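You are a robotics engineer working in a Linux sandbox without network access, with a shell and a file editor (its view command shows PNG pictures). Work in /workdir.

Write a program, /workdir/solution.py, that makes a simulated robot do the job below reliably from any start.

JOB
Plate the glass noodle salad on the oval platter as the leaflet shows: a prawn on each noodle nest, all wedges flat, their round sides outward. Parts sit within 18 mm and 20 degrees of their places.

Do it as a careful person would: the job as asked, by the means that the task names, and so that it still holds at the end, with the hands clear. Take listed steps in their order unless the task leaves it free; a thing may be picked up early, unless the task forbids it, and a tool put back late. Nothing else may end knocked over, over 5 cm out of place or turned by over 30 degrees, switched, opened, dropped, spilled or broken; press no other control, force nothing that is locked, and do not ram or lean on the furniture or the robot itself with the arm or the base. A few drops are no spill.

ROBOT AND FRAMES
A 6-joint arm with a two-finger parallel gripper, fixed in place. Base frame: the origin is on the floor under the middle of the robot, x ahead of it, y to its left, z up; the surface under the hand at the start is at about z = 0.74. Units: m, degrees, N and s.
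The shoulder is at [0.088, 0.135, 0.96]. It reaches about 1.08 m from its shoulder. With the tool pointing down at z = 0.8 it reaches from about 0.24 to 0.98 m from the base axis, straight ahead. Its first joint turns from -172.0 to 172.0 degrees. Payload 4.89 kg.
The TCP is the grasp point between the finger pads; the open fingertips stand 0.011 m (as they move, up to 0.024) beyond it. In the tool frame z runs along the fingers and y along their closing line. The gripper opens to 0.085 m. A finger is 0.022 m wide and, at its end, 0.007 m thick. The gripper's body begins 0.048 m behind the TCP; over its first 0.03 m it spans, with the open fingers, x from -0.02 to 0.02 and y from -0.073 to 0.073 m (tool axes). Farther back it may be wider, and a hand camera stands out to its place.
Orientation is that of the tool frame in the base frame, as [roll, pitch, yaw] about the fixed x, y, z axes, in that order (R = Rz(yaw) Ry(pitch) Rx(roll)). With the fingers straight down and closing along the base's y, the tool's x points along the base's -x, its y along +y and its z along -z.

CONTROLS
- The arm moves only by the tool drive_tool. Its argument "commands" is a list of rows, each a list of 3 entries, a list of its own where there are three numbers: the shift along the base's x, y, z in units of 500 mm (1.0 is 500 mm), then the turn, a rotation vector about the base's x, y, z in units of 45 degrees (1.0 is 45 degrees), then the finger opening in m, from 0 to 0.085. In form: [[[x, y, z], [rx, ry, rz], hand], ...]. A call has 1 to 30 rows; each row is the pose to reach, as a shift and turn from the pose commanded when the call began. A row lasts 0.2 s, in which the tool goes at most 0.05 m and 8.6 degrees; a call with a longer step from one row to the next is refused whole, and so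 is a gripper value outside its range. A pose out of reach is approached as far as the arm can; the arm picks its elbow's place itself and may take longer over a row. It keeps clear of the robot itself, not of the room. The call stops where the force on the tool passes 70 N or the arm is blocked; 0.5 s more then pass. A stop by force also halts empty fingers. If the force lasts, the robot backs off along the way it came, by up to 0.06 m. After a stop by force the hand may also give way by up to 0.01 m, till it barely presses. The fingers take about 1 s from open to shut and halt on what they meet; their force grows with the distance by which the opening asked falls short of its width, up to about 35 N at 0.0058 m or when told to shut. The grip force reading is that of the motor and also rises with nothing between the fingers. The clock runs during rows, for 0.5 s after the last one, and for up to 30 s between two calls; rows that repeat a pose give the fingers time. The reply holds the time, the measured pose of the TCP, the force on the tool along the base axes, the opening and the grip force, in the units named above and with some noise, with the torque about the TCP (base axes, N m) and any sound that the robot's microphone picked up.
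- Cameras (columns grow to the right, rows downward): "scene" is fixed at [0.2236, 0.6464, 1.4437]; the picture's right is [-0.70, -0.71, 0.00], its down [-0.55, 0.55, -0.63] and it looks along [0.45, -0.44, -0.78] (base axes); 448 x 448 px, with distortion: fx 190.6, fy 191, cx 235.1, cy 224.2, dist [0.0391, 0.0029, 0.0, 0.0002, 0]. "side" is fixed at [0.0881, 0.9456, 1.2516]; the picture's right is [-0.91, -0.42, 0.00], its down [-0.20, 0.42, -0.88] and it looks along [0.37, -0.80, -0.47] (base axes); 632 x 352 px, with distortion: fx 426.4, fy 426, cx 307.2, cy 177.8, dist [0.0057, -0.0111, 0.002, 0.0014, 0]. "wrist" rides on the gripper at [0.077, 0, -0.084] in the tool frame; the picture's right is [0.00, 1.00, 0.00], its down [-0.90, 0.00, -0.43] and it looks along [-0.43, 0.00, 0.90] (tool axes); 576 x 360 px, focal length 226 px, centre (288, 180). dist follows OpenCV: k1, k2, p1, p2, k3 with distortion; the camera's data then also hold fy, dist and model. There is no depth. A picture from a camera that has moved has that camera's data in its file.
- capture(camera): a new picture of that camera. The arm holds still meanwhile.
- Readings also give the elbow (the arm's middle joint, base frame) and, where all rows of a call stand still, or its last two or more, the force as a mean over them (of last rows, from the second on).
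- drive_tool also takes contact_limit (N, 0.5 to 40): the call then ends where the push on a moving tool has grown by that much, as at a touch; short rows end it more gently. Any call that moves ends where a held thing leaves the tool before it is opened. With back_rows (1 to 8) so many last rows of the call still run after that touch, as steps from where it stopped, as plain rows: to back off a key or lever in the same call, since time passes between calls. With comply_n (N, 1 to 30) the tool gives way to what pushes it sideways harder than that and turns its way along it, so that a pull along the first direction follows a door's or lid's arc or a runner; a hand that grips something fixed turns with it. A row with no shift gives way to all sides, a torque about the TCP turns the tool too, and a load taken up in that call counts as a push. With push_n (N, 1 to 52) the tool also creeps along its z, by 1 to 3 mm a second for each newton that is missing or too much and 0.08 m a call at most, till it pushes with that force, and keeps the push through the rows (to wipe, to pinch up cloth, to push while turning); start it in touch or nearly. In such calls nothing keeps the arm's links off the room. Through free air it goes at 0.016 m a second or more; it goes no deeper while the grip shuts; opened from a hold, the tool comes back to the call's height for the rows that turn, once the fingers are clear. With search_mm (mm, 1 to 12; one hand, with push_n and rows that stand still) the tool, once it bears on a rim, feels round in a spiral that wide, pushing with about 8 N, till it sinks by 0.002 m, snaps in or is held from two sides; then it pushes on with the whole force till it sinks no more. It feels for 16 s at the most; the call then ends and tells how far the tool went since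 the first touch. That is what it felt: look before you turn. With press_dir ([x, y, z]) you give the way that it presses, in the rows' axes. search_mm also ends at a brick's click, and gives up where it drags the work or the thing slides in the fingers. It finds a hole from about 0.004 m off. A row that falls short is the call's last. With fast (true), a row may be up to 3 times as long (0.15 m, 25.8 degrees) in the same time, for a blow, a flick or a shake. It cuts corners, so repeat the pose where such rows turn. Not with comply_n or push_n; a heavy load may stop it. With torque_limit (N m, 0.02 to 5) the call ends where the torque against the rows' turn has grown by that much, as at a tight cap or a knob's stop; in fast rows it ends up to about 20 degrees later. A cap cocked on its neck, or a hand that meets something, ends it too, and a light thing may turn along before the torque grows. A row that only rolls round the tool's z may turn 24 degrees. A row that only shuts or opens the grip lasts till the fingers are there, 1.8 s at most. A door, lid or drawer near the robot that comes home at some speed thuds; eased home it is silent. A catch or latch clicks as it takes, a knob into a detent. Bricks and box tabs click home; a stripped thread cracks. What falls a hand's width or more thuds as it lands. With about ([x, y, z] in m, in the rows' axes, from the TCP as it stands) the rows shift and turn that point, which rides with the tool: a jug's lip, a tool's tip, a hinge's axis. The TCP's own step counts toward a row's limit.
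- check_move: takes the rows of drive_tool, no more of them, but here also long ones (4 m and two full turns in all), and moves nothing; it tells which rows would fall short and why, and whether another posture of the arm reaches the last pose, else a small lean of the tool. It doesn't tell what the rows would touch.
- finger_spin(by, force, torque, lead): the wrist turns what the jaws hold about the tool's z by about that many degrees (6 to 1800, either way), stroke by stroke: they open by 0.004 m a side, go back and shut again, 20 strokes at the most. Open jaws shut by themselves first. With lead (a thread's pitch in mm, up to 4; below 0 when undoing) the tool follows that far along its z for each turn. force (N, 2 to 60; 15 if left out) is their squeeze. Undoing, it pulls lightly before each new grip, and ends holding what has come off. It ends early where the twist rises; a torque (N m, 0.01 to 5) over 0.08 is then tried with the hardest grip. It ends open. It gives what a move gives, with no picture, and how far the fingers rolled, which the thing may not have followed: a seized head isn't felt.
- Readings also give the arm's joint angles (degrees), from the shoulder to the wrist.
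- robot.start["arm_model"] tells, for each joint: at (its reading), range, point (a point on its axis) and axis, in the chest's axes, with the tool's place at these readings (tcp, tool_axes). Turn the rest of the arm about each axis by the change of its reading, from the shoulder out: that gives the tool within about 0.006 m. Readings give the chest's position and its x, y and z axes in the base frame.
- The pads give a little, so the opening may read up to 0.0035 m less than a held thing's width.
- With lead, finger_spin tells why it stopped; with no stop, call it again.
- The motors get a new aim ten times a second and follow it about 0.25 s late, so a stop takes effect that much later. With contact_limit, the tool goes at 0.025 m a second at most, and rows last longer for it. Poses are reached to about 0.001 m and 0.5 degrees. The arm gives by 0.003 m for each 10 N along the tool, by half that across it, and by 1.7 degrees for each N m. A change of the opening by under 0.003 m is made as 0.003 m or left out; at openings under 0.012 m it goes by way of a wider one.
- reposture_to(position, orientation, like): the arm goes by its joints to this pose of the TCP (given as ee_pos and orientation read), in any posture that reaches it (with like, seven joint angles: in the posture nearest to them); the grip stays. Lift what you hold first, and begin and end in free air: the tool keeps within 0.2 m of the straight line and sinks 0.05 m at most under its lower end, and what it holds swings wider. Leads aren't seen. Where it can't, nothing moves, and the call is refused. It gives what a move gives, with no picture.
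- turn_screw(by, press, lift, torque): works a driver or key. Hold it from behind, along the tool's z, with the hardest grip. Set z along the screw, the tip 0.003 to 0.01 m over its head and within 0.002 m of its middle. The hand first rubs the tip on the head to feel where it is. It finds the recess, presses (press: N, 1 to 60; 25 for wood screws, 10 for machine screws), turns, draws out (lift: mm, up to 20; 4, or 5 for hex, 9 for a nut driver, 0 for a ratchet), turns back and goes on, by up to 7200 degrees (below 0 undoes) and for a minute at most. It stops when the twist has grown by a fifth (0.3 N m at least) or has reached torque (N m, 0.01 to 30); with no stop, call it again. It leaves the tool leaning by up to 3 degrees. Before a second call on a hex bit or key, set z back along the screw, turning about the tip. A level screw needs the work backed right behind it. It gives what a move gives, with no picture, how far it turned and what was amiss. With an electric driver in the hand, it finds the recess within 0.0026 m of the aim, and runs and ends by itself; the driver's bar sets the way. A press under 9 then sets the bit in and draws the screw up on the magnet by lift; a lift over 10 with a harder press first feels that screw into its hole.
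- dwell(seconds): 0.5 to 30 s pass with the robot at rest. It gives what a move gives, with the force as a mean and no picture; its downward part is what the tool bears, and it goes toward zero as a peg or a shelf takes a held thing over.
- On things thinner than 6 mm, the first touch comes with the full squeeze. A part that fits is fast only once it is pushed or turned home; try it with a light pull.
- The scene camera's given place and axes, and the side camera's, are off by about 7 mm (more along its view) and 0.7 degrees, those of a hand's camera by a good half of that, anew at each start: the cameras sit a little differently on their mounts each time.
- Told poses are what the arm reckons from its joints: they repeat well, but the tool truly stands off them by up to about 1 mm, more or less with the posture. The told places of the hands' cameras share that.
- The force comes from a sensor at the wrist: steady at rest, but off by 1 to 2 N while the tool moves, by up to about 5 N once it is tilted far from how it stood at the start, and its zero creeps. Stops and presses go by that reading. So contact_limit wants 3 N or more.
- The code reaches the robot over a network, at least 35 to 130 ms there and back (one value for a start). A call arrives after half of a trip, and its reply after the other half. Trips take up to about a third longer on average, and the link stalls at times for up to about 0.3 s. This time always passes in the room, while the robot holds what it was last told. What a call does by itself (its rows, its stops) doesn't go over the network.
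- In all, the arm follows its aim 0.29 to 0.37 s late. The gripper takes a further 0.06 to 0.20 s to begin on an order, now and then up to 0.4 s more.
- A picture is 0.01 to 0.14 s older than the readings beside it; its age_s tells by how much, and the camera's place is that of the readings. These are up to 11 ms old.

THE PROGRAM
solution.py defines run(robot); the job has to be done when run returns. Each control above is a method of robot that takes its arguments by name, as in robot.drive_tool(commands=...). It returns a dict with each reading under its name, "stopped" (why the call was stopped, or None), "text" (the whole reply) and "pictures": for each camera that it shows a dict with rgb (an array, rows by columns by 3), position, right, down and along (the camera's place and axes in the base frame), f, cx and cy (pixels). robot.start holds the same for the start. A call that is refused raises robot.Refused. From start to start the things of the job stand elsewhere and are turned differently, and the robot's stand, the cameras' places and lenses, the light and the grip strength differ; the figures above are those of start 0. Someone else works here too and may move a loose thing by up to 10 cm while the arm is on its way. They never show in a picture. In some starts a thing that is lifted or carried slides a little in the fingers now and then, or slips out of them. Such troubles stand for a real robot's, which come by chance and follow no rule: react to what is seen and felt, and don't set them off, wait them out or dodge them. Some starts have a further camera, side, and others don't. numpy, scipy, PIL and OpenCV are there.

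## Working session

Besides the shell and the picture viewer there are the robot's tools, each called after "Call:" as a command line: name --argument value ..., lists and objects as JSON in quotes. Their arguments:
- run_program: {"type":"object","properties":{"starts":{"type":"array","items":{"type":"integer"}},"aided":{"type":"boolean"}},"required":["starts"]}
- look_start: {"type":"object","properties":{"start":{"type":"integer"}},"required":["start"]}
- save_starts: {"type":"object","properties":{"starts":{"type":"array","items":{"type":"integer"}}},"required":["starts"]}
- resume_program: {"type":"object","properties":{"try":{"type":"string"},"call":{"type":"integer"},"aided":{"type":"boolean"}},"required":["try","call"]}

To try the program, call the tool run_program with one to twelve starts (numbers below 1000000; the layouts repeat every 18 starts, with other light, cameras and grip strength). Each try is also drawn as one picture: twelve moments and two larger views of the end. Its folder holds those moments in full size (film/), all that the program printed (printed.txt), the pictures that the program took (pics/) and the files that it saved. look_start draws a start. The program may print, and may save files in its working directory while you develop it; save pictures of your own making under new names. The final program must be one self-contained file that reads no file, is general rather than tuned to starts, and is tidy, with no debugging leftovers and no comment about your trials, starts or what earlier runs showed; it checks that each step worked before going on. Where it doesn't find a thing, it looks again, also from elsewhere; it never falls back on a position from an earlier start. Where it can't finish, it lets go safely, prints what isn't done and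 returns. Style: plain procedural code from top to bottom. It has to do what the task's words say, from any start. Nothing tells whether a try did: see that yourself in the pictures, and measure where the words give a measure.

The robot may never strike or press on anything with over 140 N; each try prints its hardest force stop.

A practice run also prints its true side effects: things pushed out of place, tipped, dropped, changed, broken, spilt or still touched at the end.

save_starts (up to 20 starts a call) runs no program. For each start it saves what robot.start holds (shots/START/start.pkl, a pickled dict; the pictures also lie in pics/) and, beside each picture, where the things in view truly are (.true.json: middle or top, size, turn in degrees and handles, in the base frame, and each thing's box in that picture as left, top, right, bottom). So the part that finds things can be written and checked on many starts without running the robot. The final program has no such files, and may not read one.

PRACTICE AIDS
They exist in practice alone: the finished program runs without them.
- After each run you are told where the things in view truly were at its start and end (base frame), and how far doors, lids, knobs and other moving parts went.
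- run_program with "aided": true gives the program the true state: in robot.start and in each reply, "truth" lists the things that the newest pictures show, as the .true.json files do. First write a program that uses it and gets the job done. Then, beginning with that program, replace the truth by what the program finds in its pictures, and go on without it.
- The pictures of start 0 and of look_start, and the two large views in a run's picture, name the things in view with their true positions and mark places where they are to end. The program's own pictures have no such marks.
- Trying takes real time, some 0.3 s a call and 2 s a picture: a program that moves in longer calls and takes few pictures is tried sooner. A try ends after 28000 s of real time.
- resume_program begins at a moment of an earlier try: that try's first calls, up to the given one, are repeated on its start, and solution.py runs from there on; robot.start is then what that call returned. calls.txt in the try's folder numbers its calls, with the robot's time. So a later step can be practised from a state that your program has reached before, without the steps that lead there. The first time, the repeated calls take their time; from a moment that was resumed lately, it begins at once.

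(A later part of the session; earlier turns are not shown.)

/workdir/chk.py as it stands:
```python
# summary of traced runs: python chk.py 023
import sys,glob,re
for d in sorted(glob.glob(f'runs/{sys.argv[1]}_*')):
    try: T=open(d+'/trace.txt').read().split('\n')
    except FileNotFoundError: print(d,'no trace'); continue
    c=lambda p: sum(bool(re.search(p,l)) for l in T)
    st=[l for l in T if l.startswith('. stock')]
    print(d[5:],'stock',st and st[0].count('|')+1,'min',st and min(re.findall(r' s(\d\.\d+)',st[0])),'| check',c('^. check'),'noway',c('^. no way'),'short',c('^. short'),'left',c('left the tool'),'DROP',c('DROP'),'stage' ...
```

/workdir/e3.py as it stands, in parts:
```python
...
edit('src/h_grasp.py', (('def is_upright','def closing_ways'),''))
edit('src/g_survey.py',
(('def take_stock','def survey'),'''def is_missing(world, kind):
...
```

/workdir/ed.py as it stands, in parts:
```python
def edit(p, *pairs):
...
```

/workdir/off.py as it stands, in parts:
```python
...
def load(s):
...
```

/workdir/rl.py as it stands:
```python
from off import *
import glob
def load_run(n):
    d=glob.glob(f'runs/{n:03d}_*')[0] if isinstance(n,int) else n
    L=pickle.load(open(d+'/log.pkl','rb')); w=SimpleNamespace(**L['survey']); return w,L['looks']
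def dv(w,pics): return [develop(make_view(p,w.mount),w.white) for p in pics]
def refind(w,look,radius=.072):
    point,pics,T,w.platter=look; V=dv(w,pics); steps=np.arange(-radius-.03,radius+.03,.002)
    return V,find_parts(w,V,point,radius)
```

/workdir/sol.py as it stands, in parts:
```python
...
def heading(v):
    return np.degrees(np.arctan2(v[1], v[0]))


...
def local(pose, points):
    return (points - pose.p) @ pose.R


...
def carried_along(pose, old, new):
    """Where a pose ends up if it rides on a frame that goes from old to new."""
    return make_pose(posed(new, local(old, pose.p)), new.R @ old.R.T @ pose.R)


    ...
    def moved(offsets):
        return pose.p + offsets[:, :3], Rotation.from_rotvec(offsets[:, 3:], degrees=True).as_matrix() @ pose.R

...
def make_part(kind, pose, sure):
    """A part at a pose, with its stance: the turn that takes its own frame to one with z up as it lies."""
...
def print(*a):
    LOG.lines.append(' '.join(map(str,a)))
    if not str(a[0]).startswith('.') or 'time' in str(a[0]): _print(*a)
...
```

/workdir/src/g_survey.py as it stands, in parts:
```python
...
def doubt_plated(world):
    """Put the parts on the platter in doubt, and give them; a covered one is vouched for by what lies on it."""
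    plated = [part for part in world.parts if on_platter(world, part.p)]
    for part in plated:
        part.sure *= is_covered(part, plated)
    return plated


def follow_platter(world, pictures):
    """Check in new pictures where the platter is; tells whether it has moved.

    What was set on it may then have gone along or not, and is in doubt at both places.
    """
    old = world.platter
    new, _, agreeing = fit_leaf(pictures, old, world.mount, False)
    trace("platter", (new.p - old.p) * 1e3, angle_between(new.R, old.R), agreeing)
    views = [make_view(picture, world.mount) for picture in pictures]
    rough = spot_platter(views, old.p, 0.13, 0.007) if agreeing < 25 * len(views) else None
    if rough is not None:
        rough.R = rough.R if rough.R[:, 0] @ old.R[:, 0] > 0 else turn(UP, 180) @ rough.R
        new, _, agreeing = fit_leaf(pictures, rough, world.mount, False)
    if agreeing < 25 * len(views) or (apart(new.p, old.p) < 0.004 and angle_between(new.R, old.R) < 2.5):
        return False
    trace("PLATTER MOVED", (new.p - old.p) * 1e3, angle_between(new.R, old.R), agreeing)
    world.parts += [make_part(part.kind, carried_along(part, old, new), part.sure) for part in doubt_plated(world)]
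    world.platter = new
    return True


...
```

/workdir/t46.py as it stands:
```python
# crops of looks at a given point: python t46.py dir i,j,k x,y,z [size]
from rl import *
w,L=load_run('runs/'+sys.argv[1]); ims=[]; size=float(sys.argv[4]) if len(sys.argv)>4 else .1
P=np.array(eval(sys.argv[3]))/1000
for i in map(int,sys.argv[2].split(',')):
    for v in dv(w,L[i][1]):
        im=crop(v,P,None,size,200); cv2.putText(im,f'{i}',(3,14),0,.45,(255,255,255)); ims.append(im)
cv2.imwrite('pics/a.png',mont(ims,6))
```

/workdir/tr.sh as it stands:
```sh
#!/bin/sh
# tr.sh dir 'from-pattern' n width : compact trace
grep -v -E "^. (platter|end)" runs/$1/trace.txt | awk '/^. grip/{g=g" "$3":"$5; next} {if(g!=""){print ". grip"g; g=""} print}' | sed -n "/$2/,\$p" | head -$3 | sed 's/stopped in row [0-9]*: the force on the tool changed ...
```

Call:
run_program --starts '[142,150,159,128]'

```text
start 142: the program ran to its end; ended at 1168 s after 927 calls; force stops 0; side effects: none; picture: runs/024_start142/film.png
truly, at the start (base frame, m): oval platter middle [0.431, 0.137, 0.751], turned 149.0 degrees; glass noodle nest middle [0.291, -0.331, 0.76], turned -16.0 degrees; prawn middle [0.396, -0.337, 0.751], turned 101.0 degrees; glass noodle nest middle [0.44, -0.13, 0.763], turned -107.0 degrees; prawn middle [0.461, -0.195, 0.757], turned 177.0 degrees; glass noodle nest middle [0.569, -0.364, 0.753], turned 111.0 degrees; prawn middle [0.477, -0.377, 0.747], turned 120.0 degrees; tomato wedge middle [0.51, 0.593, 0.746], turned 144.0 degrees; onion wedge middle [0.299, 0.453, 0.756], turned -30.0 degrees; tomato wedge middle [0.402, 0.38, 0.756], turned -107.0 degrees; onion wedge middle [0.402, 0.47, 0.756], turned -90.0 degrees; tomato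 wedge middle [0.478, 0.38, 0.756], turned -73.0 degrees; onion wedge middle [0.453, 0.468, 0.756], turned -59.0 degrees; tomato wedge middle [0.403, 0.556, 0.746], turned -8.0 degrees; onion wedge middle [0.562, 0.375, 0.756], turned 78.0 degrees; lime wedge middle [0.454, -0.269, 0.756], turned 25.0 degrees
truly, at the end (base frame, m): oval platter middle [0.431, 0.137, 0.751], turned 149.0 degrees; glass noodle nest middle [0.433, 0.137, 0.759], turned -19.0 degrees; prawn middle [0.435, 0.138, 0.779], turned 9.0 degrees; glass noodle nest middle [0.38, 0.167, 0.759], turned -104.0 degrees; prawn middle [0.483, 0.108, 0.779], turned 50.0 degrees; glass noodle nest middle [0.482, 0.107, 0.759], turned 110.0 degrees; prawn middle [0.383, 0.166, 0.779], turned -30.0 degrees; tomato wedge middle [0.47, 0.049, 0.752], turned 150.0 degrees; onion wedge middle [0.527, 0.146, 0.752], turned -31.0 degrees; tomato wedge middle [0.336, 0.128, 0.752], turned 149.0 degrees; onion wedge middle [0.485, 0.175, 0.752], turned -31.0 degrees; tomato wedge middle [0.38, 0.098, 0.752], turned 149.0 degrees; onion wedge middle [0.44, 0.201, 0.752], turned -30.0 degrees; tomato wedge middle [0.425, 0.072, 0.752], turned 149.0 degrees; onion wedge middle [0.393, 0.225, 0.752], turned -31.0 degrees; lime wedge middle [0.545, 0.095, 0.752], turned -120.0 degrees
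The nest is not where it seemed to be.
. time 1168.3 real 1081

start 150: the program ran to its end; ended at 1128 s after 933 calls; force stops 0; side effects: none; picture: runs/024_start150/film.png
truly, at the start (base frame, m): oval platter middle [0.498, 0.105, 0.751], turned -174.0 degrees; glass noodle nest middle [0.508, -0.376, 0.753], turned 18.0 degrees; prawn middle [0.35, -0.081, 0.753], turned 155.0 degrees; glass noodle nest middle [0.49, -0.13, 0.763], turned -107.0 degrees; prawn middle [0.455, -0.225, 0.757], turned -89.0 degrees; glass noodle nest middle [0.672, -0.219, 0.753], turned 93.0 degrees; prawn middle [0.381, -0.195, 0.757], turned -32.0 degrees; tomato wedge middle [0.417, 0.286, 0.746], turned -86.0 degrees; onion wedge middle [0.395, 0.503, 0.756], turned -76.0 degrees; tomato wedge middle [0.452, 0.38, 0.756], turned -107.0 degrees; onion wedge middle [0.452, 0.47, 0.756], turned -90.0 degrees; tomato wedge middle [0.528, 0.38, 0.756], turned -73.0 degrees; onion wedge middle [0.505, 0.438, 0.756], turned 175.0 degrees; tomato wedge middle [0.634, 0.528, 0.754], turned -116.0 degrees; onion wedge middle [0.661, 0.453, 0.753], turned 161.0 degrees; lime wedge middle [0.515, -0.285, 0.756], turned -107.0 degrees
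truly, at the end (base frame, m): oval platter middle [0.498, 0.105, 0.751], turned -174.0 degrees; glass noodle nest middle [0.442, 0.099, 0.759], turned 24.0 degrees; prawn middle [0.441, 0.098, 0.779], turned -94.0 degrees; glass noodle nest middle [0.558, 0.111, 0.759], turned -99.0 degrees; prawn middle [0.558, 0.11, 0.779], turned -175.0 degrees; glass noodle nest middle [0.498, 0.105, 0.759], turned 99.0 degrees; prawn middle [0.5, 0.104, 0.779], turned -134.0 degrees; tomato wedge middle [0.572, 0.168, 0.752], turned 5.0 degrees; onion wedge middle [0.426, 0.043, 0.752], turned -175.0 degrees; tomato wedge middle [0.469, 0.164, 0.752], turned 5.0 degrees; onion wedge middle [0.478, 0.044, 0.752], turned -175.0 degrees; tomato wedge middle [0.52, 0.169, 0.752], turned 5.0 degrees; onion wedge middle [0.582, 0.057, 0.752], turned -175.0 degrees; tomato wedge middle [0.417, 0.156, 0.752], turned 5.0 degrees; onion wedge middle [0.53, 0.049, 0.752], turned -175.0 degrees; lime wedge middle [0.383, 0.074, 0.752], turned 95.0 degrees
The tomato did not come up.
. time 1128.1 real 1060

start 159: the program ran to its end; ended at 1266 s after 1022 calls; force stops 0; side effects: none; picture: runs/024_start159/film.png
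truly, at the start (base frame, m): oval platter middle [0.593, 0.071, 0.751], turned 5.0 degrees; glass noodle nest middle [0.418, -0.125, 0.759], turned 167.0 degrees; prawn middle [0.516, -0.279, 0.757], turned 157.0 degrees; glass noodle nest middle [0.59, -0.13, 0.763], turned -107.0 degrees; prawn middle [0.57, -0.204, 0.757], turned 56.0 degrees; glass noodle nest middle [0.755, -0.332, 0.759], turned 178.0 degrees; prawn middle [0.42, -0.207, 0.752], turned 164.0 degrees; tomato wedge middle [0.508, 0.264, 0.746], turned -37.0 degrees; onion wedge middle [0.47, 0.507, 0.756], turned 23.0 degrees; tomato wedge middle [0.552, 0.38, 0.756], turned -107.0 degrees; onion wedge middle [0.552, 0.47, 0.756], turned -90.0 degrees; tomato wedge middle [0.628, 0.38, 0.756], turned -73.0 degrees; onion wedge middle [0.628, 0.47, 0.756], turned -107.0 degrees; tomato wedge middle [0.678, 0.237, 0.746], turned 124.0 degrees; onion wedge middle [0.77, 0.563, 0.746], turned 70.0 degrees; lime wedge middle [0.615, -0.285, 0.756], turned -107.0 degrees
truly, at the end (base frame, m): oval platter middle [0.593, 0.071, 0.751], turned 5.0 degrees; glass noodle nest middle [0.593, 0.072, 0.759], turned 172.0 degrees; prawn middle [0.652, 0.077, 0.779], turned -175.0 degrees; glass noodle nest middle [0.652, 0.077, 0.759], turned -97.0 degrees; prawn middle [0.535, 0.067, 0.779], turned -105.0 degrees; glass noodle nest middle [0.535, 0.066, 0.759], turned -150.0 degrees; prawn middle [0.593, 0.072, 0.779], turned -136.0 degrees; tomato wedge middle [0.614, 0.134, 0.752], turned 5.0 degrees; onion wedge middle [0.571, 0.009, 0.752], turned -175.0 degrees; tomato wedge middle [0.561, 0.129, 0.752], turned 5.0 degrees; onion wedge middle [0.623, 0.013, 0.752], turned -175.0 degrees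; tomato wedge middle [0.511, 0.12, 0.752], turned 5.0 degrees; onion wedge middle [0.675, 0.022, 0.752], turned -175.0 degrees; tomato wedge middle [0.664, 0.134, 0.752], turned 5.0 degrees; onion wedge middle [0.519, 0.008, 0.752], turned -175.0 degrees; lime wedge middle [0.477, 0.038, 0.752], turned 95.0 degrees
The nest is not where it seemed to be.
The nest did not come up.
The nest did not get to its place.
. time 1265.8 real 1187

start 128: the program ran to its end; ended at 1443 s after 1296 calls; force stops 0; side effects: none; picture: runs/024_start128/film.png
truly, at the start (base frame, m): oval platter middle [0.516, 0.084, 0.751], turned -86.0 degrees; glass noodle nest middle [0.338, -0.145, 0.763], turned -146.0 degrees; prawn middle [0.574, -0.176, 0.757], turned 122.0 degrees; glass noodle nest middle [0.456, -0.196, 0.763], turned -64.0 degrees; prawn middle [0.524, -0.272, 0.757], turned 116.0 degrees; glass noodle nest middle [0.691, -0.312, 0.753], turned -162.0 degrees; prawn middle [0.657, -0.144, 0.752], turned 90.0 degrees; tomato wedge middle [0.332, 0.064, 0.746], turned 145.0 degrees; onion wedge middle [0.39, 0.461, 0.756], turned 35.0 degrees; tomato wedge middle [0.452, 0.33, 0.756], turned -107.0 degrees; onion wedge middle [0.441, 0.39, 0.756], turned 29.0 degrees; tomato wedge middle [0.537, 0.357, 0.756], turned 43.0 degrees; onion wedge middle [0.528, 0.42, 0.756], turned -107.0 degrees; tomato wedge middle [0.758, 0.439, 0.746], turned 116.0 degrees; onion wedge middle [0.6, 0.462, 0.756], turned -173.0 degrees; lime wedge middle [0.481, -0.345, 0.756], turned 113.0 degrees
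truly, at the end (base frame, m): oval platter middle [0.516, 0.084, 0.751], turned -86.0 degrees; glass noodle nest middle [0.512, 0.142, 0.759], turned -133.0 degrees; prawn middle [0.512, 0.143, 0.779], turned -87.0 degrees; glass noodle nest middle [0.516, 0.083, 0.759], turned -58.0 degrees; prawn middle [0.52, 0.026, 0.779], turned -6.0 degrees; glass noodle nest middle [0.522, 0.023, 0.759], turned -158.0 degrees; prawn middle [0.515, 0.085, 0.779], turned -40.0 degrees; tomato wedge middle [0.454, 0.158, 0.752], turned 94.0 degrees; onion wedge middle [0.577, 0.011, 0.752], turned -86.0 degrees; tomato wedge middle [0.453, 0.107, 0.752], turned 93.0 degrees; onion wedge middle [0.566, 0.166, 0.752], turned -86.0 degrees; tomato wedge middle [0.464, 0.002, 0.752], turned 94.0 degrees; onion wedge middle [0.573, 0.115, 0.752], turned -86.0 degrees; tomato wedge middle [0.457, 0.054, 0.752], turned 94.0 degrees; onion wedge middle [0.576, 0.064, 0.752], turned -86.0 degrees; lime wedge middle [0.546, -0.032, 0.752], turned -176.0 degrees
The nest did not come up.
The nest did not come up.
The nest is not where it seemed to be.
. time 1442.6 real 1315
```

View /workdir/runs/024_start142/film.png

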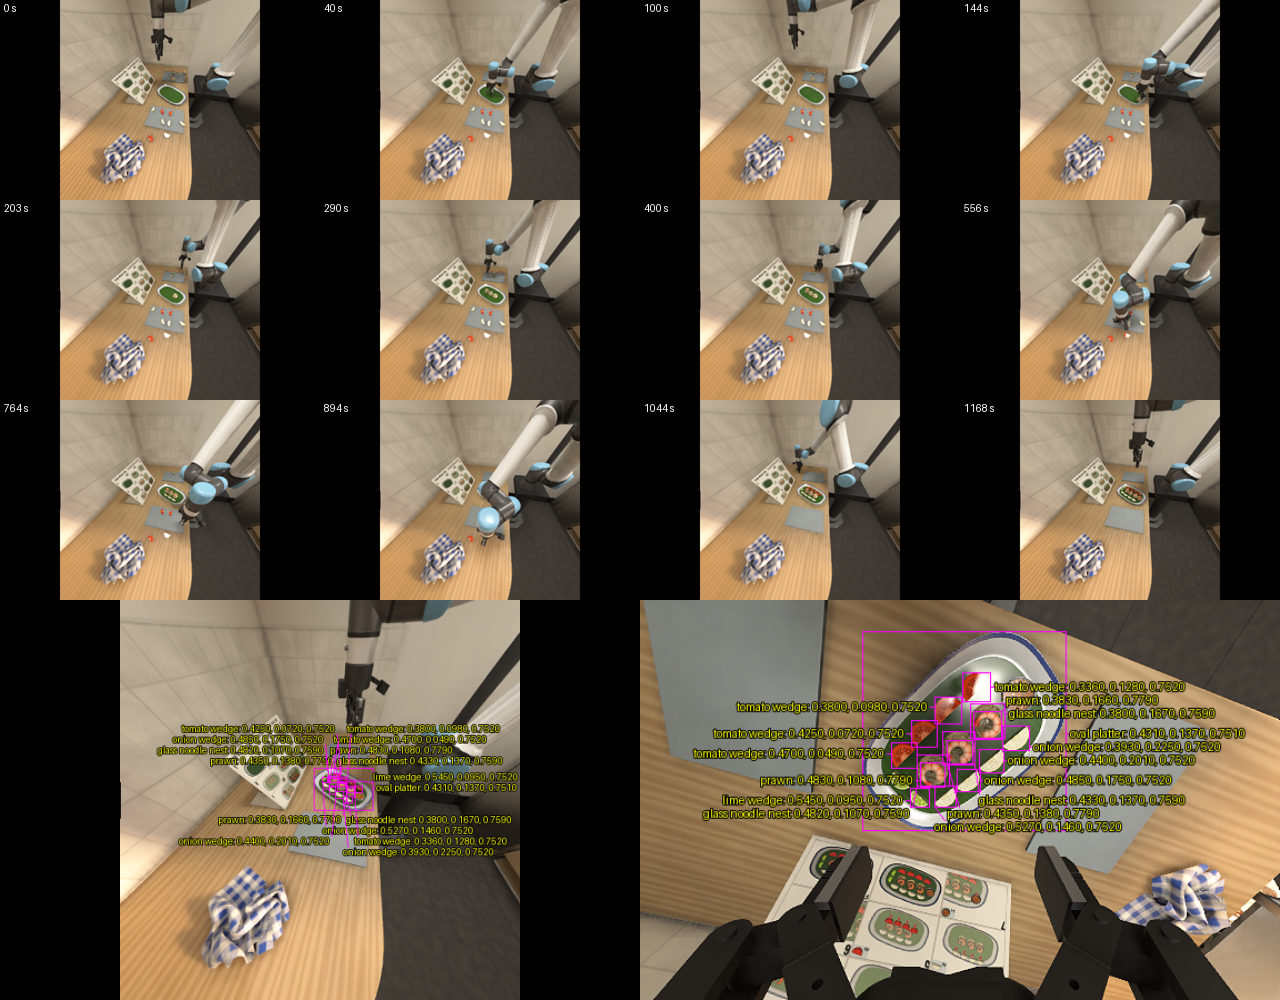

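```bash
cd /workdir && python3 chk.py 024; for d in 024_start128; do echo == $d; grep -E "^\. (step|look|SHOVE|PLATTER|placed|plan|grip|held|drag)|^[A-Z]" runs/$d/trace.txt | awk '/^. grip/{g=g" "$3":"$5; next} {if(g!=""){print ". grip"g; g=""} print}' | cut -c1-150 | head -70; done
```

```text
024_start128 stock 17 min 1.06 | check 6 noway 0 short 2 left 0 DROP 0 stage 3 drag 0 search 0 notup 2 notthere 0 moved 1 NOT DONE 0 ['. time 1442.6 real 1315']
024_start142 stock 17 min 1.07 | check 1 noway 0 short 1 left 0 DROP 0 stage 0 drag 0 search 0 notup 0 notthere 0 moved 1 NOT DONE 0 ['. time 1168.3 real 1081']
024_start150 stock 17 min 1.26 | check 3 noway 0 short 1 left 0 DROP 0 stage 0 drag 0 search 0 notup 1 notthere 0 moved 0 NOT DONE 0 ['. time 1128.1 real 1060']
024_start159 stock 17 min 1.06 | check 0 noway 0 short 1 left 0 DROP 0 stage 0 drag 0 search 0 notup 1 notthere 1 moved 1 NOT DONE 0 ['. time 1265.8 real 1187']
== 024_start128
. step ('nest', -0.058, 0.0, 0) 1 68.9
. look0 nest[336, -144, 761] y0 t19 s1.60
. plan nest cost 3.3 width 0.0518 entry 0.0648 snug False lean 8 rel [0.0041, -0.0011, 0.0145] goal [0.5111, 0.1426, 0.7593] 
. grip 0.051:[0.4] 0.0506:[1.4] 0.0502:[0.6]
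. held nest 0.21 f0.0 []
. placed [0.7, -0.7, -0.2838] None [0.5, -0.1, 0.1] 0.0
The nest did not come up.
. look1 nest[336, -143, 760] y0 t18 s1.63
. step ('nest', -0.058, 0.0, 0) 2 142.0
. look2 nest[339, -143, 761] y1 t19 s1.60
. plan nest cost 3.8 width 0.0518 entry 0.0648 snug False lean 10 rel [0.0059, -0.0059, 0.0145] goal [0.5111, 0.1426, 0.7593] 
. grip 0.051:[0.6] 0.0506:[1.9]
. held nest 0.36 f0.0 []
. placed [0.9, 0.1, 0.2811] None [0.7, 0.3, 0.4] 0.1
The nest did not come up.
. look3 nest[340, -143, 763] y0 t0 s1.75
. step ('nest', -0.058, 0.0, 0) 3 179.8
. look4 nest[340, -142, 763] y0 t0 s1.72
. plan nest cost 1.7 width 0.0518 entry 0.0648 snug False lean 0 rel [-0.0, 0.0, 0.0127] goal [0.5111, 0.1426, 0.7593] 
. grip 0.051:[0.5] 0.0506:[1.7]
. held nest None f1.5 []
. held nest None f1.6 []
. SHOVE [0.017, -0.0742, 0.0] False
. placed [0.049, -0.5326, 9.9] stopped in row 15: the force on the tool changed by as much as was asked; the commanded pose now lies on the row's line
. PLATTER MOVED [72.6958, 22.2227, 0.0] 11.5072 188
. look5 nest[431, 117, 766] y0 t18 s1.73
. look6 
. step ('nest', -0.058, 0.0, 0) 4 222.6
. look7 nest[431, 118, 766] y0 t18 s1.60
. plan nest cost 1.7 width 0.0520 entry 0.0650 snug False lean 18 rel [-0.0, 0.0, 0.0126] goal [0.5111, 0.1426, 0.7593] 
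. grip 0.0512:[0.7] 0.0508:[0.4] 0.0504:[1.5] 0.05:[2.6]
. held nest None f2.0 []
. held nest None f2.2 []
. placed [0.5083, -0.103, 0.2313] None [-0.4, 0.4, 0.3] 1.0
. look8 nest[512, 143, 759] y0 t0 s1.67
. step ('nest', 0.0, 0.0, 0) 1 270.6
. look9 nest[455, -194, 763] y0 t0 s1.81
. plan nest cost 1.7 width 0.0520 entry 0.0650 snug False lean 0 rel [-0.0, 0.0, 0.0126] goal [0.5151, 0.0847, 0.7593] 
. grip 0.0512:[0.4] 0.0508:[0.1] 0.0504:[1.1]
. held nest None f1.1 []
. held nest None f1.7 []
. placed [-0.0514, 0.3615, 0.4] None [0.0, 0.2, 0.2] 0.6
. look10 nest[516, 84, 759] y0 t0 s1.50 | nest[512, 144, 759] y0 t0 s1.97
. step ('nest', 0.058, 0.0, 0) 1 313.7
. look11 nest[689, -308, 753] y0 t0 s1.61
. plan nest cost 1.7 width 0.0520 entry 0.0650 snug False lean 0 rel [-0.0, 0.0, 0.0126] goal [0.519, 0.0269, 0.7593] 
. grip 0.0512:[0.1] 0.0508:[0.1] 0.0504:[1.1]
. held nest None f1.0 []
. held nest None f1.0 []
. placed [0.2084, 0.1275, 0.4] None [-0.3, 0.6, -0.3] 0.9
. look12 nest[521, 24, 759] y0 t0 s1.58 | nest[515, 83, 759] y0 t0 s2.05
. step ('prawn', 0.058, 0.0, 80) 1 358.5
. look13 prawn[574, -175, 757] y122 t0 s1.68
. plan prawn cost 2.5 width 0.0396 entry 0.0526 snug False lean 0 rel [-0.0012, 0.0004, 0.0178] goal [0.5201, 0.0256, 0.7788] 
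. grip 0.0396:[0.1] 0.0392:[0.1] 0.0388:[0.0] 0.0384:[0.1] 0.038:[0.1] 0.0376:[0.8]
. held prawn None f0.5 []
. held prawn None f0.7 []
. placed [-0.2211, 0.2002, 0.1533] None [-0.3, 0.5, 0.3] 0.4
. look14 prawn[518, 27, 779] y-7 t0 s1.73 | nest[523, 24, 759] y0 t0 s1.06 | nest[517, 83, 759] y0 t0 s1.93
. step ('prawn', 0.0, 0.0, 40) 1 417.0
. look15 prawn[657, -143, 752] y84 t22 s1.27
. plan prawn cost 3.5 width 0.0377 entry 0.0507 snug False lean 22 rel [-0.0027, 0.004, 0.0179] goal [0.5157, 0.0841, 0.7788] 
. grip 0.0377:[1.4] 0.0373:[1.2]
. held prawn None f1.2 []
. held prawn None f1.0 []
. placed [0.3666, 0.2311, -0.4301] None [-0.1, 0.6, 0.4] 0.8
. look16 prawn[514, 86, 779] y-40 t0 s1.51 | prawn[518, 27, 779] y-7 t0 s1.31 | nest[512, 143, 759] y0 t0 s2.04
. step ('prawn', -0.058, 0.0, 0) 1 464.6
. look17 prawn[524, -271, 757] y115 t0 s1.72
. plan prawn cost 2.1 width 0.0398 entry 0.0528 snug False lean 0 rel [-0.0005, 0.0006, 0.0178] goal [0.5116, 0.1428, 0.7788] 
```

```bash
cd /workdir && export OMP_NUM_THREADS=1 && ls shots | tr '\n' ' '; python3 - <<'E'
import json,glob
for f in glob.glob('shots/2/**/*.true.json',recursive=True)[:1]:
    T=json.load(open(f))
    T=T if isinstance(T,list) else T.get('things',T)
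    for t in T:
        if 'nest' in t['name']: print({k:t[k] for k in t if k!='box'})
E
python3 t46.py 024_start128 0,2,4 338,-144,762 .12; python3 - <<'E'
from rl import *
w,L=load_run('runs/024_start128')
for b in w.boards: print(b.p,b.half,heading(b.R[:,0]),local(b,np.array([.338,-.145,.763])))
E
for d in 024_start150 024_start159; do echo == $d; ./tr.sh $d "step" 400 200 | grep -B7 -A1 "did not"; done
```

```text
0 1 10 11 12 13 14 15 16 17 2 3 4 5 6 7 8 9 {'name': 'glass noodle nest', 'centre': [0.338, -0.145, 0.763], 'size': [0.052, 0.051, 0.026], 'yaw': -146.0, 'tilt': 0, 'foot_top_z': [0.75, 0.776]}
{'name': 'glass noodle nest', 'centre': [0.456, -0.196, 0.763], 'size': [0.052, 0.051, 0.026], 'yaw': -64.0, 'tilt': 0, 'foot_top_z': [0.75, 0.776]}
{'name': 'glass noodle nest', 'centre': [0.691, -0.312, 0.753], 'size': [0.052, 0.051, 0.026], 'yaw': -162.0, 'tilt': 0, 'foot_top_z': [0.74, 0.766]}
[0.48957202 0.37562187 0.7498    ] [0.09500001 0.15375   ] 90.13641815176533 [-0.52025951  0.15281116  0.0132    ]
[ 0.49352894 -0.25239334  0.7498    ] [0.11500001 0.15      ] 89.83641815176563 [0.10694886 0.15583492 0.0132    ]
== 024_start150
. step ('tomato', 0.078, -0.056, 180) 1 863.8
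. look34 tomato[635, 528, 754] y-115 t15 s1.77
. plan tomato c1.3 width 0.0250 entry 0.0380 lean 15 rel [0.0005, -0.0001, 0.0197] goal [0.4165, 0.1554, 0.7533] 
. down None [-0.1002, 0.3204, 0.449] [0.9, -1.3, 1.3]
. grip 0.0246:[0.5] 0.0242:[0.6]
. held tomato 0.11 f0.0 []
. placed [0.1, 0.3, -0.0004] None [0.9, -1.9, 1.0] 0.0
The tomato did not come up.
. look35 tomato[636, 528, 755] y-115 t18 s1.84
== 024_start159
. step ('nest', -0.058, 0.0, 0) 3 164.7
. look5 nest[551, 64, 759] y0 t0 s1.70
. plan nest c1.7 width 0.0520 entry 0.0650 lean 0 rel [-0.0, 0.0, 0.0126] goal [0.65, 0.0763, 0.7593] 
. down None [0.2536, -0.0811, 0.28] [-0.1, -0.3, 1.3]
. grip 0.0512:[0.0] 0.0508:[0.1] 0.0504:[0.8]
. held nest 0.15 f0.1 []
. placed [0.1, -0.1, -0.0716] None [0.4, -0.4, 0.7] 0.1
The nest did not come up.
. look6 nest[552, 65, 759] y0 t0 s1.82
--
. plan nest c1.7 width 0.0518 entry 0.0648 lean 13 rel [-0.0, 0.0, 0.0127] goal [0.5344, 0.0669, 0.7593] 
. down None [0.3175, 0.3358, -0.2738] [0.1, 0.5, 0.9]
. grip 0.051:[0.4] 0.0506:[1.4] 0.0502:[1.7]
. held nest None f1.3 []
. way [[-132, 415, 91], [58, 0, 85]]
. held nest 0.53 f0.1 []
. placed [0.1, 0.1, 0.4869] None [0.1, 0.4, 1.0] 0.0
The nest did not get to its place.
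. look12 nest[592, 74, 759] y0 t0 s1.72
```

View /workdir/pics/a.png

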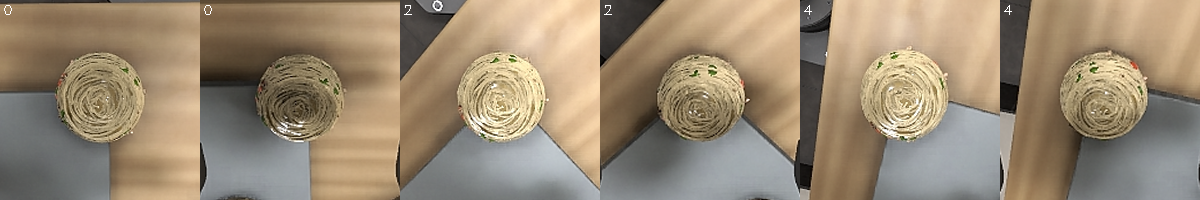

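```bash
cd /workdir && export OMP_NUM_THREADS=1 && python3 - <<'E'
import json,glob
for s,k in ((15,'nest'),(6,'tomato')):
  for f in glob.glob(f'shots/{s}/**/*.true.json',recursive=True)[:1]:
    T=json.load(open(f))
    T=T if isinstance(T,list) else T.get('things',T)
    for t in T:
        if k in t['name']: print({k:t[k] for k in t if k!='box'})
E
./tr.sh 024_start159 "step ('nest', 0.058" 34 170; ./tr.sh 023_start159 "step ('nest', 0.058" 34 170
```

```text
{'name': 'glass noodle nest', 'centre': [0.418, -0.125, 0.759], 'size': [0.052, 0.051, 0.026], 'yaw': 167.0, 'tilt': 16, 'foot_top_z': [0.738, 0.78]}
{'name': 'glass noodle nest', 'centre': [0.59, -0.13, 0.763], 'size': [0.052, 0.051, 0.026], 'yaw': -107.0, 'tilt': 0, 'foot_top_z': [0.75, 0.776]}
{'name': 'glass noodle nest', 'centre': [0.755, -0.332, 0.759], 'size': [0.052, 0.051, 0.026], 'yaw': 178.0, 'tilt': 16, 'foot_top_z': [0.736, 0.782]}
{'name': 'tomato wedge', 'centre': [0.417, 0.286, 0.746], 'size': [0.046, 0.025, 0.013], 'yaw': -86.0, 'tilt': 0, 'foot_top_z': [0.74, 0.753]}
{'name': 'tomato wedge', 'centre': [0.452, 0.38, 0.756], 'size': [0.046, 0.025, 0.013], 'yaw': -107.0, 'tilt': 0, 'foot_top_z': [0.75, 0.763]}
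{'name': 'tomato wedge', 'centre': [0.528, 0.38, 0.756], 'size': [0.046, 0.025, 0.013], 'yaw': -73.0, 'tilt': 0, 'foot_top_z': [0.75, 0.763]}
{'name': 'tomato wedge', 'centre': [0.634, 0.528, 0.754], 'size': [0.046, 0.025, 0.013], 'yaw': -116.0, 'tilt': 18, 'foot_top_z': [0.74, 0.769]}
. step ('nest', 0.058, 0.0, 0) 1 296.1
. look11 nest[755, -330, 758] y1 t13 s1.60
. plan nest c1.7 width 0.0518 entry 0.0648 lean 13 rel [-0.0, 0.0, 0.0127] goal [0.5344, 0.0669, 0.7593] 
. down None [0.3175, 0.3358, -0.2738] [0.1, 0.5, 0.9]
. grip 0.051:[0.4] 0.0506:[1.4] 0.0502:[1.7]
. held nest None f1.3 []
. way [[-132, 415, 91], [58, 0, 85]]
. held nest 0.53 f0.1 []
. placed [0.1, 0.1, 0.4869] None [0.1, 0.4, 1.0] 0.0
The nest did not get to its place.
. look12 nest[592, 74, 759] y0 t0 s1.72
. look13 nest[593, 73, 759] y0 t0 s1.64
. look14 
. look15 
. look16 nest[700, -267, 763] y0 t0 s1.60
. step ('nest', 0.058, 0.0, 0) 2 369.2
. look17 nest[699, -266, 763] y0 t0 s1.77
. plan nest c1.7 width 0.0518 entry 0.0648 lean 0 rel [-0.0, 0.0, 0.0127] goal [0.5344, 0.0669, 0.7593] 
. down None [0.0268, 0.0675, 0.5457] [0.2, 0.3, 1.4]
. grip 0.051:[0.5] 0.0506:[1.5]
. held nest None f1.4 []
. way [[-80, 345, 86], [58, 0, 86]]
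. held nest None f1.2 []
. placed [-0.4713, -0.3391, 0.4] None [0.4, 0.4, 0.4] 0.9
. look18 nest[534, 67, 759] y0 t0 s1.52 | nest[591, 73, 759] y0 t0 s1.58
. step ('prawn', 0.058, 0.0, 80) 1 408.2
. look19 prawn[570, -203, 757] y57 t0 s1.64
. plan prawn c2.1 width 0.0398 entry 0.0528 lean 0 rel [-0.0005, 0.0006, 0.0178] goal [0.5344, 0.0669, 0.7788] 
. down None [-0.6478, 0.0878, 0.1846] [0.3, 0.0, 1.1]
. grip 0.0398:[0.1] 0.0394:[0.1] 0.039:[0.0] 0.0386:[0.1] 0.0382:[0.5] 0.0378:[1.0]
. held prawn None f1.4 []
. way [[46, 272, 85], [80, 139, 85], [57, 0, 85]]
. held prawn None f1.3 []
. placed [0.3817, 0.1628, 0.8533] None [0.6, -0.2, 1.5] 1.1
. step ('nest', 0.058, 0.0, 0) 1 184.2
. look4 nest[755, -331, 759] y1 t13 s1.78
. plan nest c1.7 width 0.0518 entry 0.0648 lean 13 rel [-0.0, 0.0, 0.0127] goal [0.5343, 0.0668, 0.7597] 
. down None [-0.0172, 0.0763, -0.0738] [0.7, 0.2, 0.5]
. grip 0.051:[1.0]
. held nest None f0.6 []
. way [[-130, 417, 90], [58, 0, 86]]
. held nest 0.24 f0.0 []
. placed [0.0, -0.1, 0.3994] None [0.2, 0.3, 0.8] 0.1
The nest did not get to its place.
. look5 nest[595, 73, 759] y0 t0 s1.63 | nest[647, 76, 764] y-7 t8 s1.96
. look6 nest[596, 72, 759] y0 t0 s1.84
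. look7 
. look8 
. look9 nest[768, -296, 759] y-0 t13 s1.75
. step ('nest', 0.058, 0.0, 0) 2 254.8
. look10 nest[766, -295, 753] y0 t0 s1.71
. plan nest c1.7 width 0.0518 entry 0.0648 lean 0 rel [-0.0, 0.0, 0.0127] goal [0.5343, 0.0668, 0.7597] 
. down None [-0.574, -0.4024, 0.9457] [0.0, 0.1, 0.9]
. grip 0.051:[0.3] 0.0506:[1.3]
. held nest None f0.8 []
. way [[-143, 380, 86], [58, 0, 87]]
. held nest None f1.1 []
. placed [0.6709, 0.1465, 0.7] None [0.2, 0.0, 1.0] 0.4
. look11 nest[534, 68, 759] y0 t0 s1.49 | nest[595, 73, 759] y0 t0 s1.52
. step ('prawn', 0.058, 0.0, 80) 1 294.8
. look12 prawn[570, -203, 757] y57 t0 s1.61
. plan prawn c2.1 width 0.0398 entry 0.0528 lean 0 rel [-0.0005, 0.0006, 0.0178] goal [0.5341, 0.0674, 0.7792] 
. down None [-0.1101, -0.1557, 0.4846] [0.0, -0.5, 0.7]
. grip 0.0398:[0.0] 0.0394:[0.0] 0.039:[0.0] 0.0386:[0.1] 0.0382:[0.8]
. held prawn None f0.8 []
. way [[46, 272, 84], [80, 139, 85], [58, -1, 85]]
. held prawn None f0.4 []
. placed [0.8035, -0.3449, 0.5533] None [0.0, -0.1, 1.1] 0.4
```

```bash
cd /workdir && for d in 024_start128 024_start142; do echo == $d; grep -E "^\. (step|look|SHOVE|PLATTER|plan|drag|no )|^[A-Z]" runs/$d/trace.txt | awk '/SHOVE.*True/{f=1} f' | cut -c1-190 | head -32; done; grep -h -E "SHOVE|PLATTER" runs/024_*/trace.txt
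```

```text
== 024_start128
. SHOVE [0.0134, -0.0244, 0.0] True
. PLATTER MOVED [23.4786, 15.1448, 0.0] 11.9775 87
. look22 onion[573, 116, 752] y-86 t0 s1.70 | onion[566, 167, 752] y-87 t0 s1.77 | prawn[515, 87, 779] y-43 t0 s1.48 | nest[513, 143, 759] y0 t0 s1.18
. look23 prawn[518, 27, 779] y-7 t0 s1.70 | prawn[513, 86, 753] y22 t0 s0.82 | prawn[514, 86, 779] y-39 t0 s1.57
. look24 prawn[514, 86, 779] y-39 t0 s1.57 | nest[516, 84, 759] y0 t0 s0.72 | prawn[518, 27, 779] y-6 t0 s1.54 | nest[512, 144, 759] y0 t0 s1.07
. look25 nest[511, 143, 759] y0 t0 s0.90 | prawn[511, 146, 779] y-82 t0 s1.51 | prawn[514, 86, 779] y-38 t0 s1.47 | prawn[517, 78, 753] y11 t0 s0.79
. look26 prawn[511, 146, 779] y-85 t0 s1.55 | onion[565, 167, 752] y-87 t0 s1.84 | prawn[514, 87, 779] y-40 t0 s1.49 | onion[573, 116, 752] y-86 t0 s1.89
. step ('onion', 0.026, 0.06, 0) 1 634.3
. look27 prawn[511, 146, 779] y-83 t0 s1.59 | onion[566, 167, 752] y-86 t0 s1.83 | prawn[514, 86, 779] y-40 t0 s1.41 | onion[573, 116, 752] y-86 t0 s1.84
. plan prawn cost 2.2 width 0.0398 entry 0.0528 snug False lean 0 rel [-0.0005, 0.0006, 0.0178] goal [0.5766, -0.2205, 0.7573] STAGE
. look28 prawn[577, -221, 757] y-91 t0 s1.56
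. look29 nest[511, 143, 759] y0 t0 s2.04 | onion[565, 167, 752] y-86 t0 s2.00 | prawn[514, 87, 779] y-40 t0 s1.51
. step ('onion', 0.026, 0.06, 0) 2 685.9
. look30 onion[600, 463, 756] y-173 t0 s1.96
. plan onion cost 1.3 width 0.0210 entry 0.0340 snug False lean 0 rel [0.0005, -0.0001, 0.0198] goal [0.5767, 0.063, 0.7528] 
. look31 onion[576, 65, 752] y-86 t0 s1.60 | onion[573, 115, 752] y-86 t0 s1.33 | nest[518, 83, 759] y0 t0 s0.96 | nest[523, 24, 759] y0 t0 s1.33 | prawn[519, 27, 779] y-9 t0 s1.55
. step ('onion', 0.078, 0.056, 0) 1 735.9
. look32 onion[389, 462, 756] y35 t0 s1.90
. plan onion cost 1.3 width 0.0210 entry 0.0340 snug False lean 0 rel [0.0005, -0.0001, 0.0198] goal [0.5763, 0.0109, 0.7528] 
. look33 onion[577, 12, 752] y-86 t0 s1.70 | onion[576, 64, 752] y-87 t0 s1.84 | nest[523, 25, 759] y0 t0 s1.08 | prawn[519, 27, 779] y-6 t0 s1.66
. step ('tomato', -0.078, -0.056, 180) 1 772.4
. look34 tomato[331, 65, 746] y145 t0 s1.74
. plan tomato cost 3.1 width 0.0250 entry 0.0380 snug False lean 12 rel [-0.0044, -0.0001, 0.0215] goal [0.4539, 0.1588, 0.7528] 
. look35 tomato[453, 159, 752] y94 t0 s1.58 | nest[510, 145, 759] y0 t0 s2.12
. step ('tomato', -0.026, -0.06, 180) 1 814.0
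. look36 tomato[452, 331, 756] y-107 t0 s1.85
. plan tomato cost 1.3 width 0.0250 entry 0.0380 snug False lean 0 rel [0.0005, -0.0001, 0.0197] goal [0.4535, 0.1067, 0.7528] 
. look37 tomato[452, 108, 752] y93 t0 s1.67 | tomato[453, 158, 752] y94 t0 s1.23 | prawn[514, 86, 779] y-34 t0 s1.54 | nest[510, 142, 759] y0 t0 s1.69
. step ('tomato', 0.026, -0.06, 180) 1 850.9
. look38 tomato[537, 358, 756] y43 t0 s1.91
. plan tomato cost 1.3 width 0.0250 entry 0.0380 snug False lean 0 rel [0.0005, -0.0001, 0.0197] goal [0.457, 0.0548, 0.7528] 
. look39 tomato[456, 55, 752] y94 t0 s1.69 | lime[456, 9, 755] y-170 t90 s0.84 | tomato[452, 108, 752] y94 t0 s1.44 | prawn[518, 27, 779] y-9 t0 s1.41
== 024_start142
. SHOVE [0.0301, 0.0123, 0.0] True
. PLATTER MOVED [-31.7464, 4.1673, 0.0] 4.5206 62
. look20 onion[487, 462, 756] y-60 t0 s1.93 | nest[399, 475, 763] y0 t0 s0.87
. look21 prawn[484, 108, 779] y46 t0 s1.63 | prawn[436, 138, 779] y9 t0 s1.58
. look22 prawn[484, 108, 779] y49 t0 s1.71
. look23 prawn[436, 138, 779] y8 t0 s1.57 | prawn[385, 166, 779] y-32 t0 s1.63 | onion[395, 225, 752] y-31 t0 s1.49 | prawn[484, 107, 779] y45 t0 s1.41
. look24 onion[395, 225, 752] y-31 t0 s1.71 | prawn[385, 166, 779] y-38 t0 s1.55 | prawn[376, 155, 753] y36 t0 s0.75
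. step ('onion', -0.026, 0.06, 0) 2 635.6
. look25 onion[487, 462, 756] y-60 t0 s1.91
. plan onion cost 1.3 width 0.0210 entry 0.0340 snug False lean 0 rel [0.0005, -0.0001, 0.0198] goal [0.4403, 0.201, 0.7529] 
. look26 onion[441, 201, 752] y-31 t0 s1.80 | onion[395, 225, 752] y-31 t0 s1.89 | prawn[436, 138, 779] y3 t0 s1.61 | prawn[384, 166, 779] y-31 t0 s1.64 | tomato[426, 131, 752] y72 t0 s0.86
. step ('onion', 0.026, 0.06, 0) 1 682.6
. look27 onion[403, 470, 756] y-90 t0 s1.85
. plan onion cost 1.3 width 0.0210 entry 0.0340 snug False lean 0 rel [0.0005, -0.0001, 0.0198] goal [0.485, 0.1745, 0.7529] 
. look28 onion[486, 175, 752] y-31 t0 s1.75 | onion[441, 201, 752] y-31 t0 s1.83 | prawn[436, 138, 779] y2 t0 s1.64 | prawn[484, 108, 779] y45 t0 s1.74
. step ('onion', 0.078, 0.056, 0) 1 731.2
. look29 onion[300, 453, 756] y-30 t0 s1.91
. plan onion cost 1.3 width 0.0210 entry 0.0340 snug False lean 0 rel [0.0005, -0.0001, 0.0198] goal [0.5277, 0.1445, 0.7529] 
. look30 onion[528, 146, 752] y-31 t0 s1.76 | onion[486, 175, 752] y-31 t0 s1.83 | prawn[484, 108, 779] y50 t0 s1.67
. step ('tomato', -0.078, -0.056, 180) 1 779.9
. look31 tomato[403, 380, 756] y-107 t0 s1.88 | tomato[479, 380, 756] y-73 t0 s1.77
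. plan tomato cost 1.3 width 0.0250 entry 0.0380 snug False lean 0 rel [0.0005, -0.0001, 0.0197] goal [0.3364, 0.1277, 0.7529] 
. look32 tomato[338, 128, 752] y149 t0 s1.49 | nest[379, 162, 759] y0 t0 s0.80 | prawn[384, 166, 779] y-26 t0 s1.52
. step ('tomato', -0.026, -0.06, 180) 1 828.0
. look33 tomato[479, 379, 756] y-73 t0 s1.97
. plan tomato cost 1.3 width 0.0250 entry 0.0380 snug False lean 0 rel [0.0005, -0.0001, 0.0197] goal [0.3791, 0.0977, 0.7529] 
. look34 tomato[381, 98, 752] y150 t0 s1.69 | tomato[338, 128, 752] y151 t0 s1.69 | prawn[384, 166, 779] y-24 t0 s1.49 | prawn[436, 138, 779] y11 t0 s1.40
. step ('tomato', 0.026, -0.06, 180) 1 879.2
. look35 tomato[404, 556, 746] y-8 t0 s1.81
. plan tomato cost 1.3 width 0.0250 entry 0.0380 snug False lean 0 rel [0.0005, -0.0001, 0.0197] goal [0.4238, 0.0712, 0.7529] 
. look36 tomato[426, 71, 752] y149 t0 s1.35 | tomato[382, 97, 752] y149 t0 s1.52 | prawn[435, 137, 779] y17 t0 s1.60 | prawn[484, 107, 779] y56 t0 s1.35
. step ('tomato', 0.078, -0.056, 180) 1 927.3
. SHOVE [0.017, -0.0742, 0.0] False
. PLATTER MOVED [72.6958, 22.2227, 0.0] 11.5072 188
. SHOVE [0.0134, -0.0244, 0.0] True
. PLATTER MOVED [23.4786, 15.1448, 0.0] 11.9775 87
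. SHOVE [-0.0623, 0.0208, 0.0] False
. PLATTER MOVED [37.883, -47.4986, 0.0] 8.6 94
. PLATTER MOVED [4.8027, -1.9528, 0.0] 0.5692 181
. SHOVE [0.0301, 0.0123, 0.0] True
. PLATTER MOVED [-31.7464, 4.1673, 0.0] 4.5206 62
. SHOVE [0.0988, -0.0024, 0.0] False
. PLATTER MOVED [98.6507, 7.1873, 0.0] 5.1405 181
. SHOVE [-0.0288, -0.0182, 0.0] True
. PLATTER MOVED [-26.8327, -20.049, 0.0] 7.4566 33
. SHOVE [0.0989, -0.0008, 0.0] False
. PLATTER MOVED [98.6462, 7.4148, 0.0] 5.0503 166
. SHOVE [-0.0285, -0.0187, 0.0] True
. PLATTER MOVED [-26.6063, -21.6877, 0.0] 8.6605 59
```

```bash
cd /workdir && cat > /tmp/e.py <<'E'
import sys; sys.path.insert(0,'/workdir')
from ed import edit
edit('src/g_survey.py',
 ('''    """Check in new pictures where the platter is; tells whether it has moved.

    What was set on it may then have gone along or not, and is in doubt at both places.
    """
''','''    """Check in new pictures where the platter is; tells whether it has moved, and so probably what lies on it."""
'''),
 ('''    world.parts += [make_part(part.kind, carried_along(part, old, new), part.sure) for part in doubt_plated(world)]
''','''    for part in doubt_plated(world):
        vars(part).update(vars(carried_along(part, old, new)))
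'''))
E
python3 /tmp/e.py && ./build.sh && sed -i 's/^DROP_RATE *=.*/DROP_RATE = .15/' exp/drops.py && cat exp/drops.py
```

```text
# ---- dev only: let go of a part on the way now and then, to try the recovery
_rows=rows_to; RNG=None
def rows_to(world,poses):
    global RNG
    import sys
    RNG=RNG or np.random.default_rng(int(abs(world.mount[0])*1e7)) if hasattr(world,'mount') else None
    rows=_rows(world,poses)
    if sys._getframe(1).f_code.co_name=='drive' and world.held is not None and len(rows)>4 and apart(poses[0].p,poses[-1].p)>.1 and not hasattr(world.held,'dropped') and RNG.random()<DROP_RATE:
        k=int(RNG.integers(1,len(rows))); world.held.dropped=True; trace('DROP',world.held.part.kind,poses[k].p,local(world.platter,poses[k].p))
        for r in rows[max(k-2,0):k+1]: r[2]+=.008
        rows.append(rows[-1][:2]+[float(world.gap)])
    return rows
DROP_RATE = .15
```

```bash
cd /workdir && cp -r src src_v022 && cat sol.py exp/drops.py > solution.py && python3 -c "import ast;ast.parse(open('solution.py').read())"
```

```text
(no output)
```

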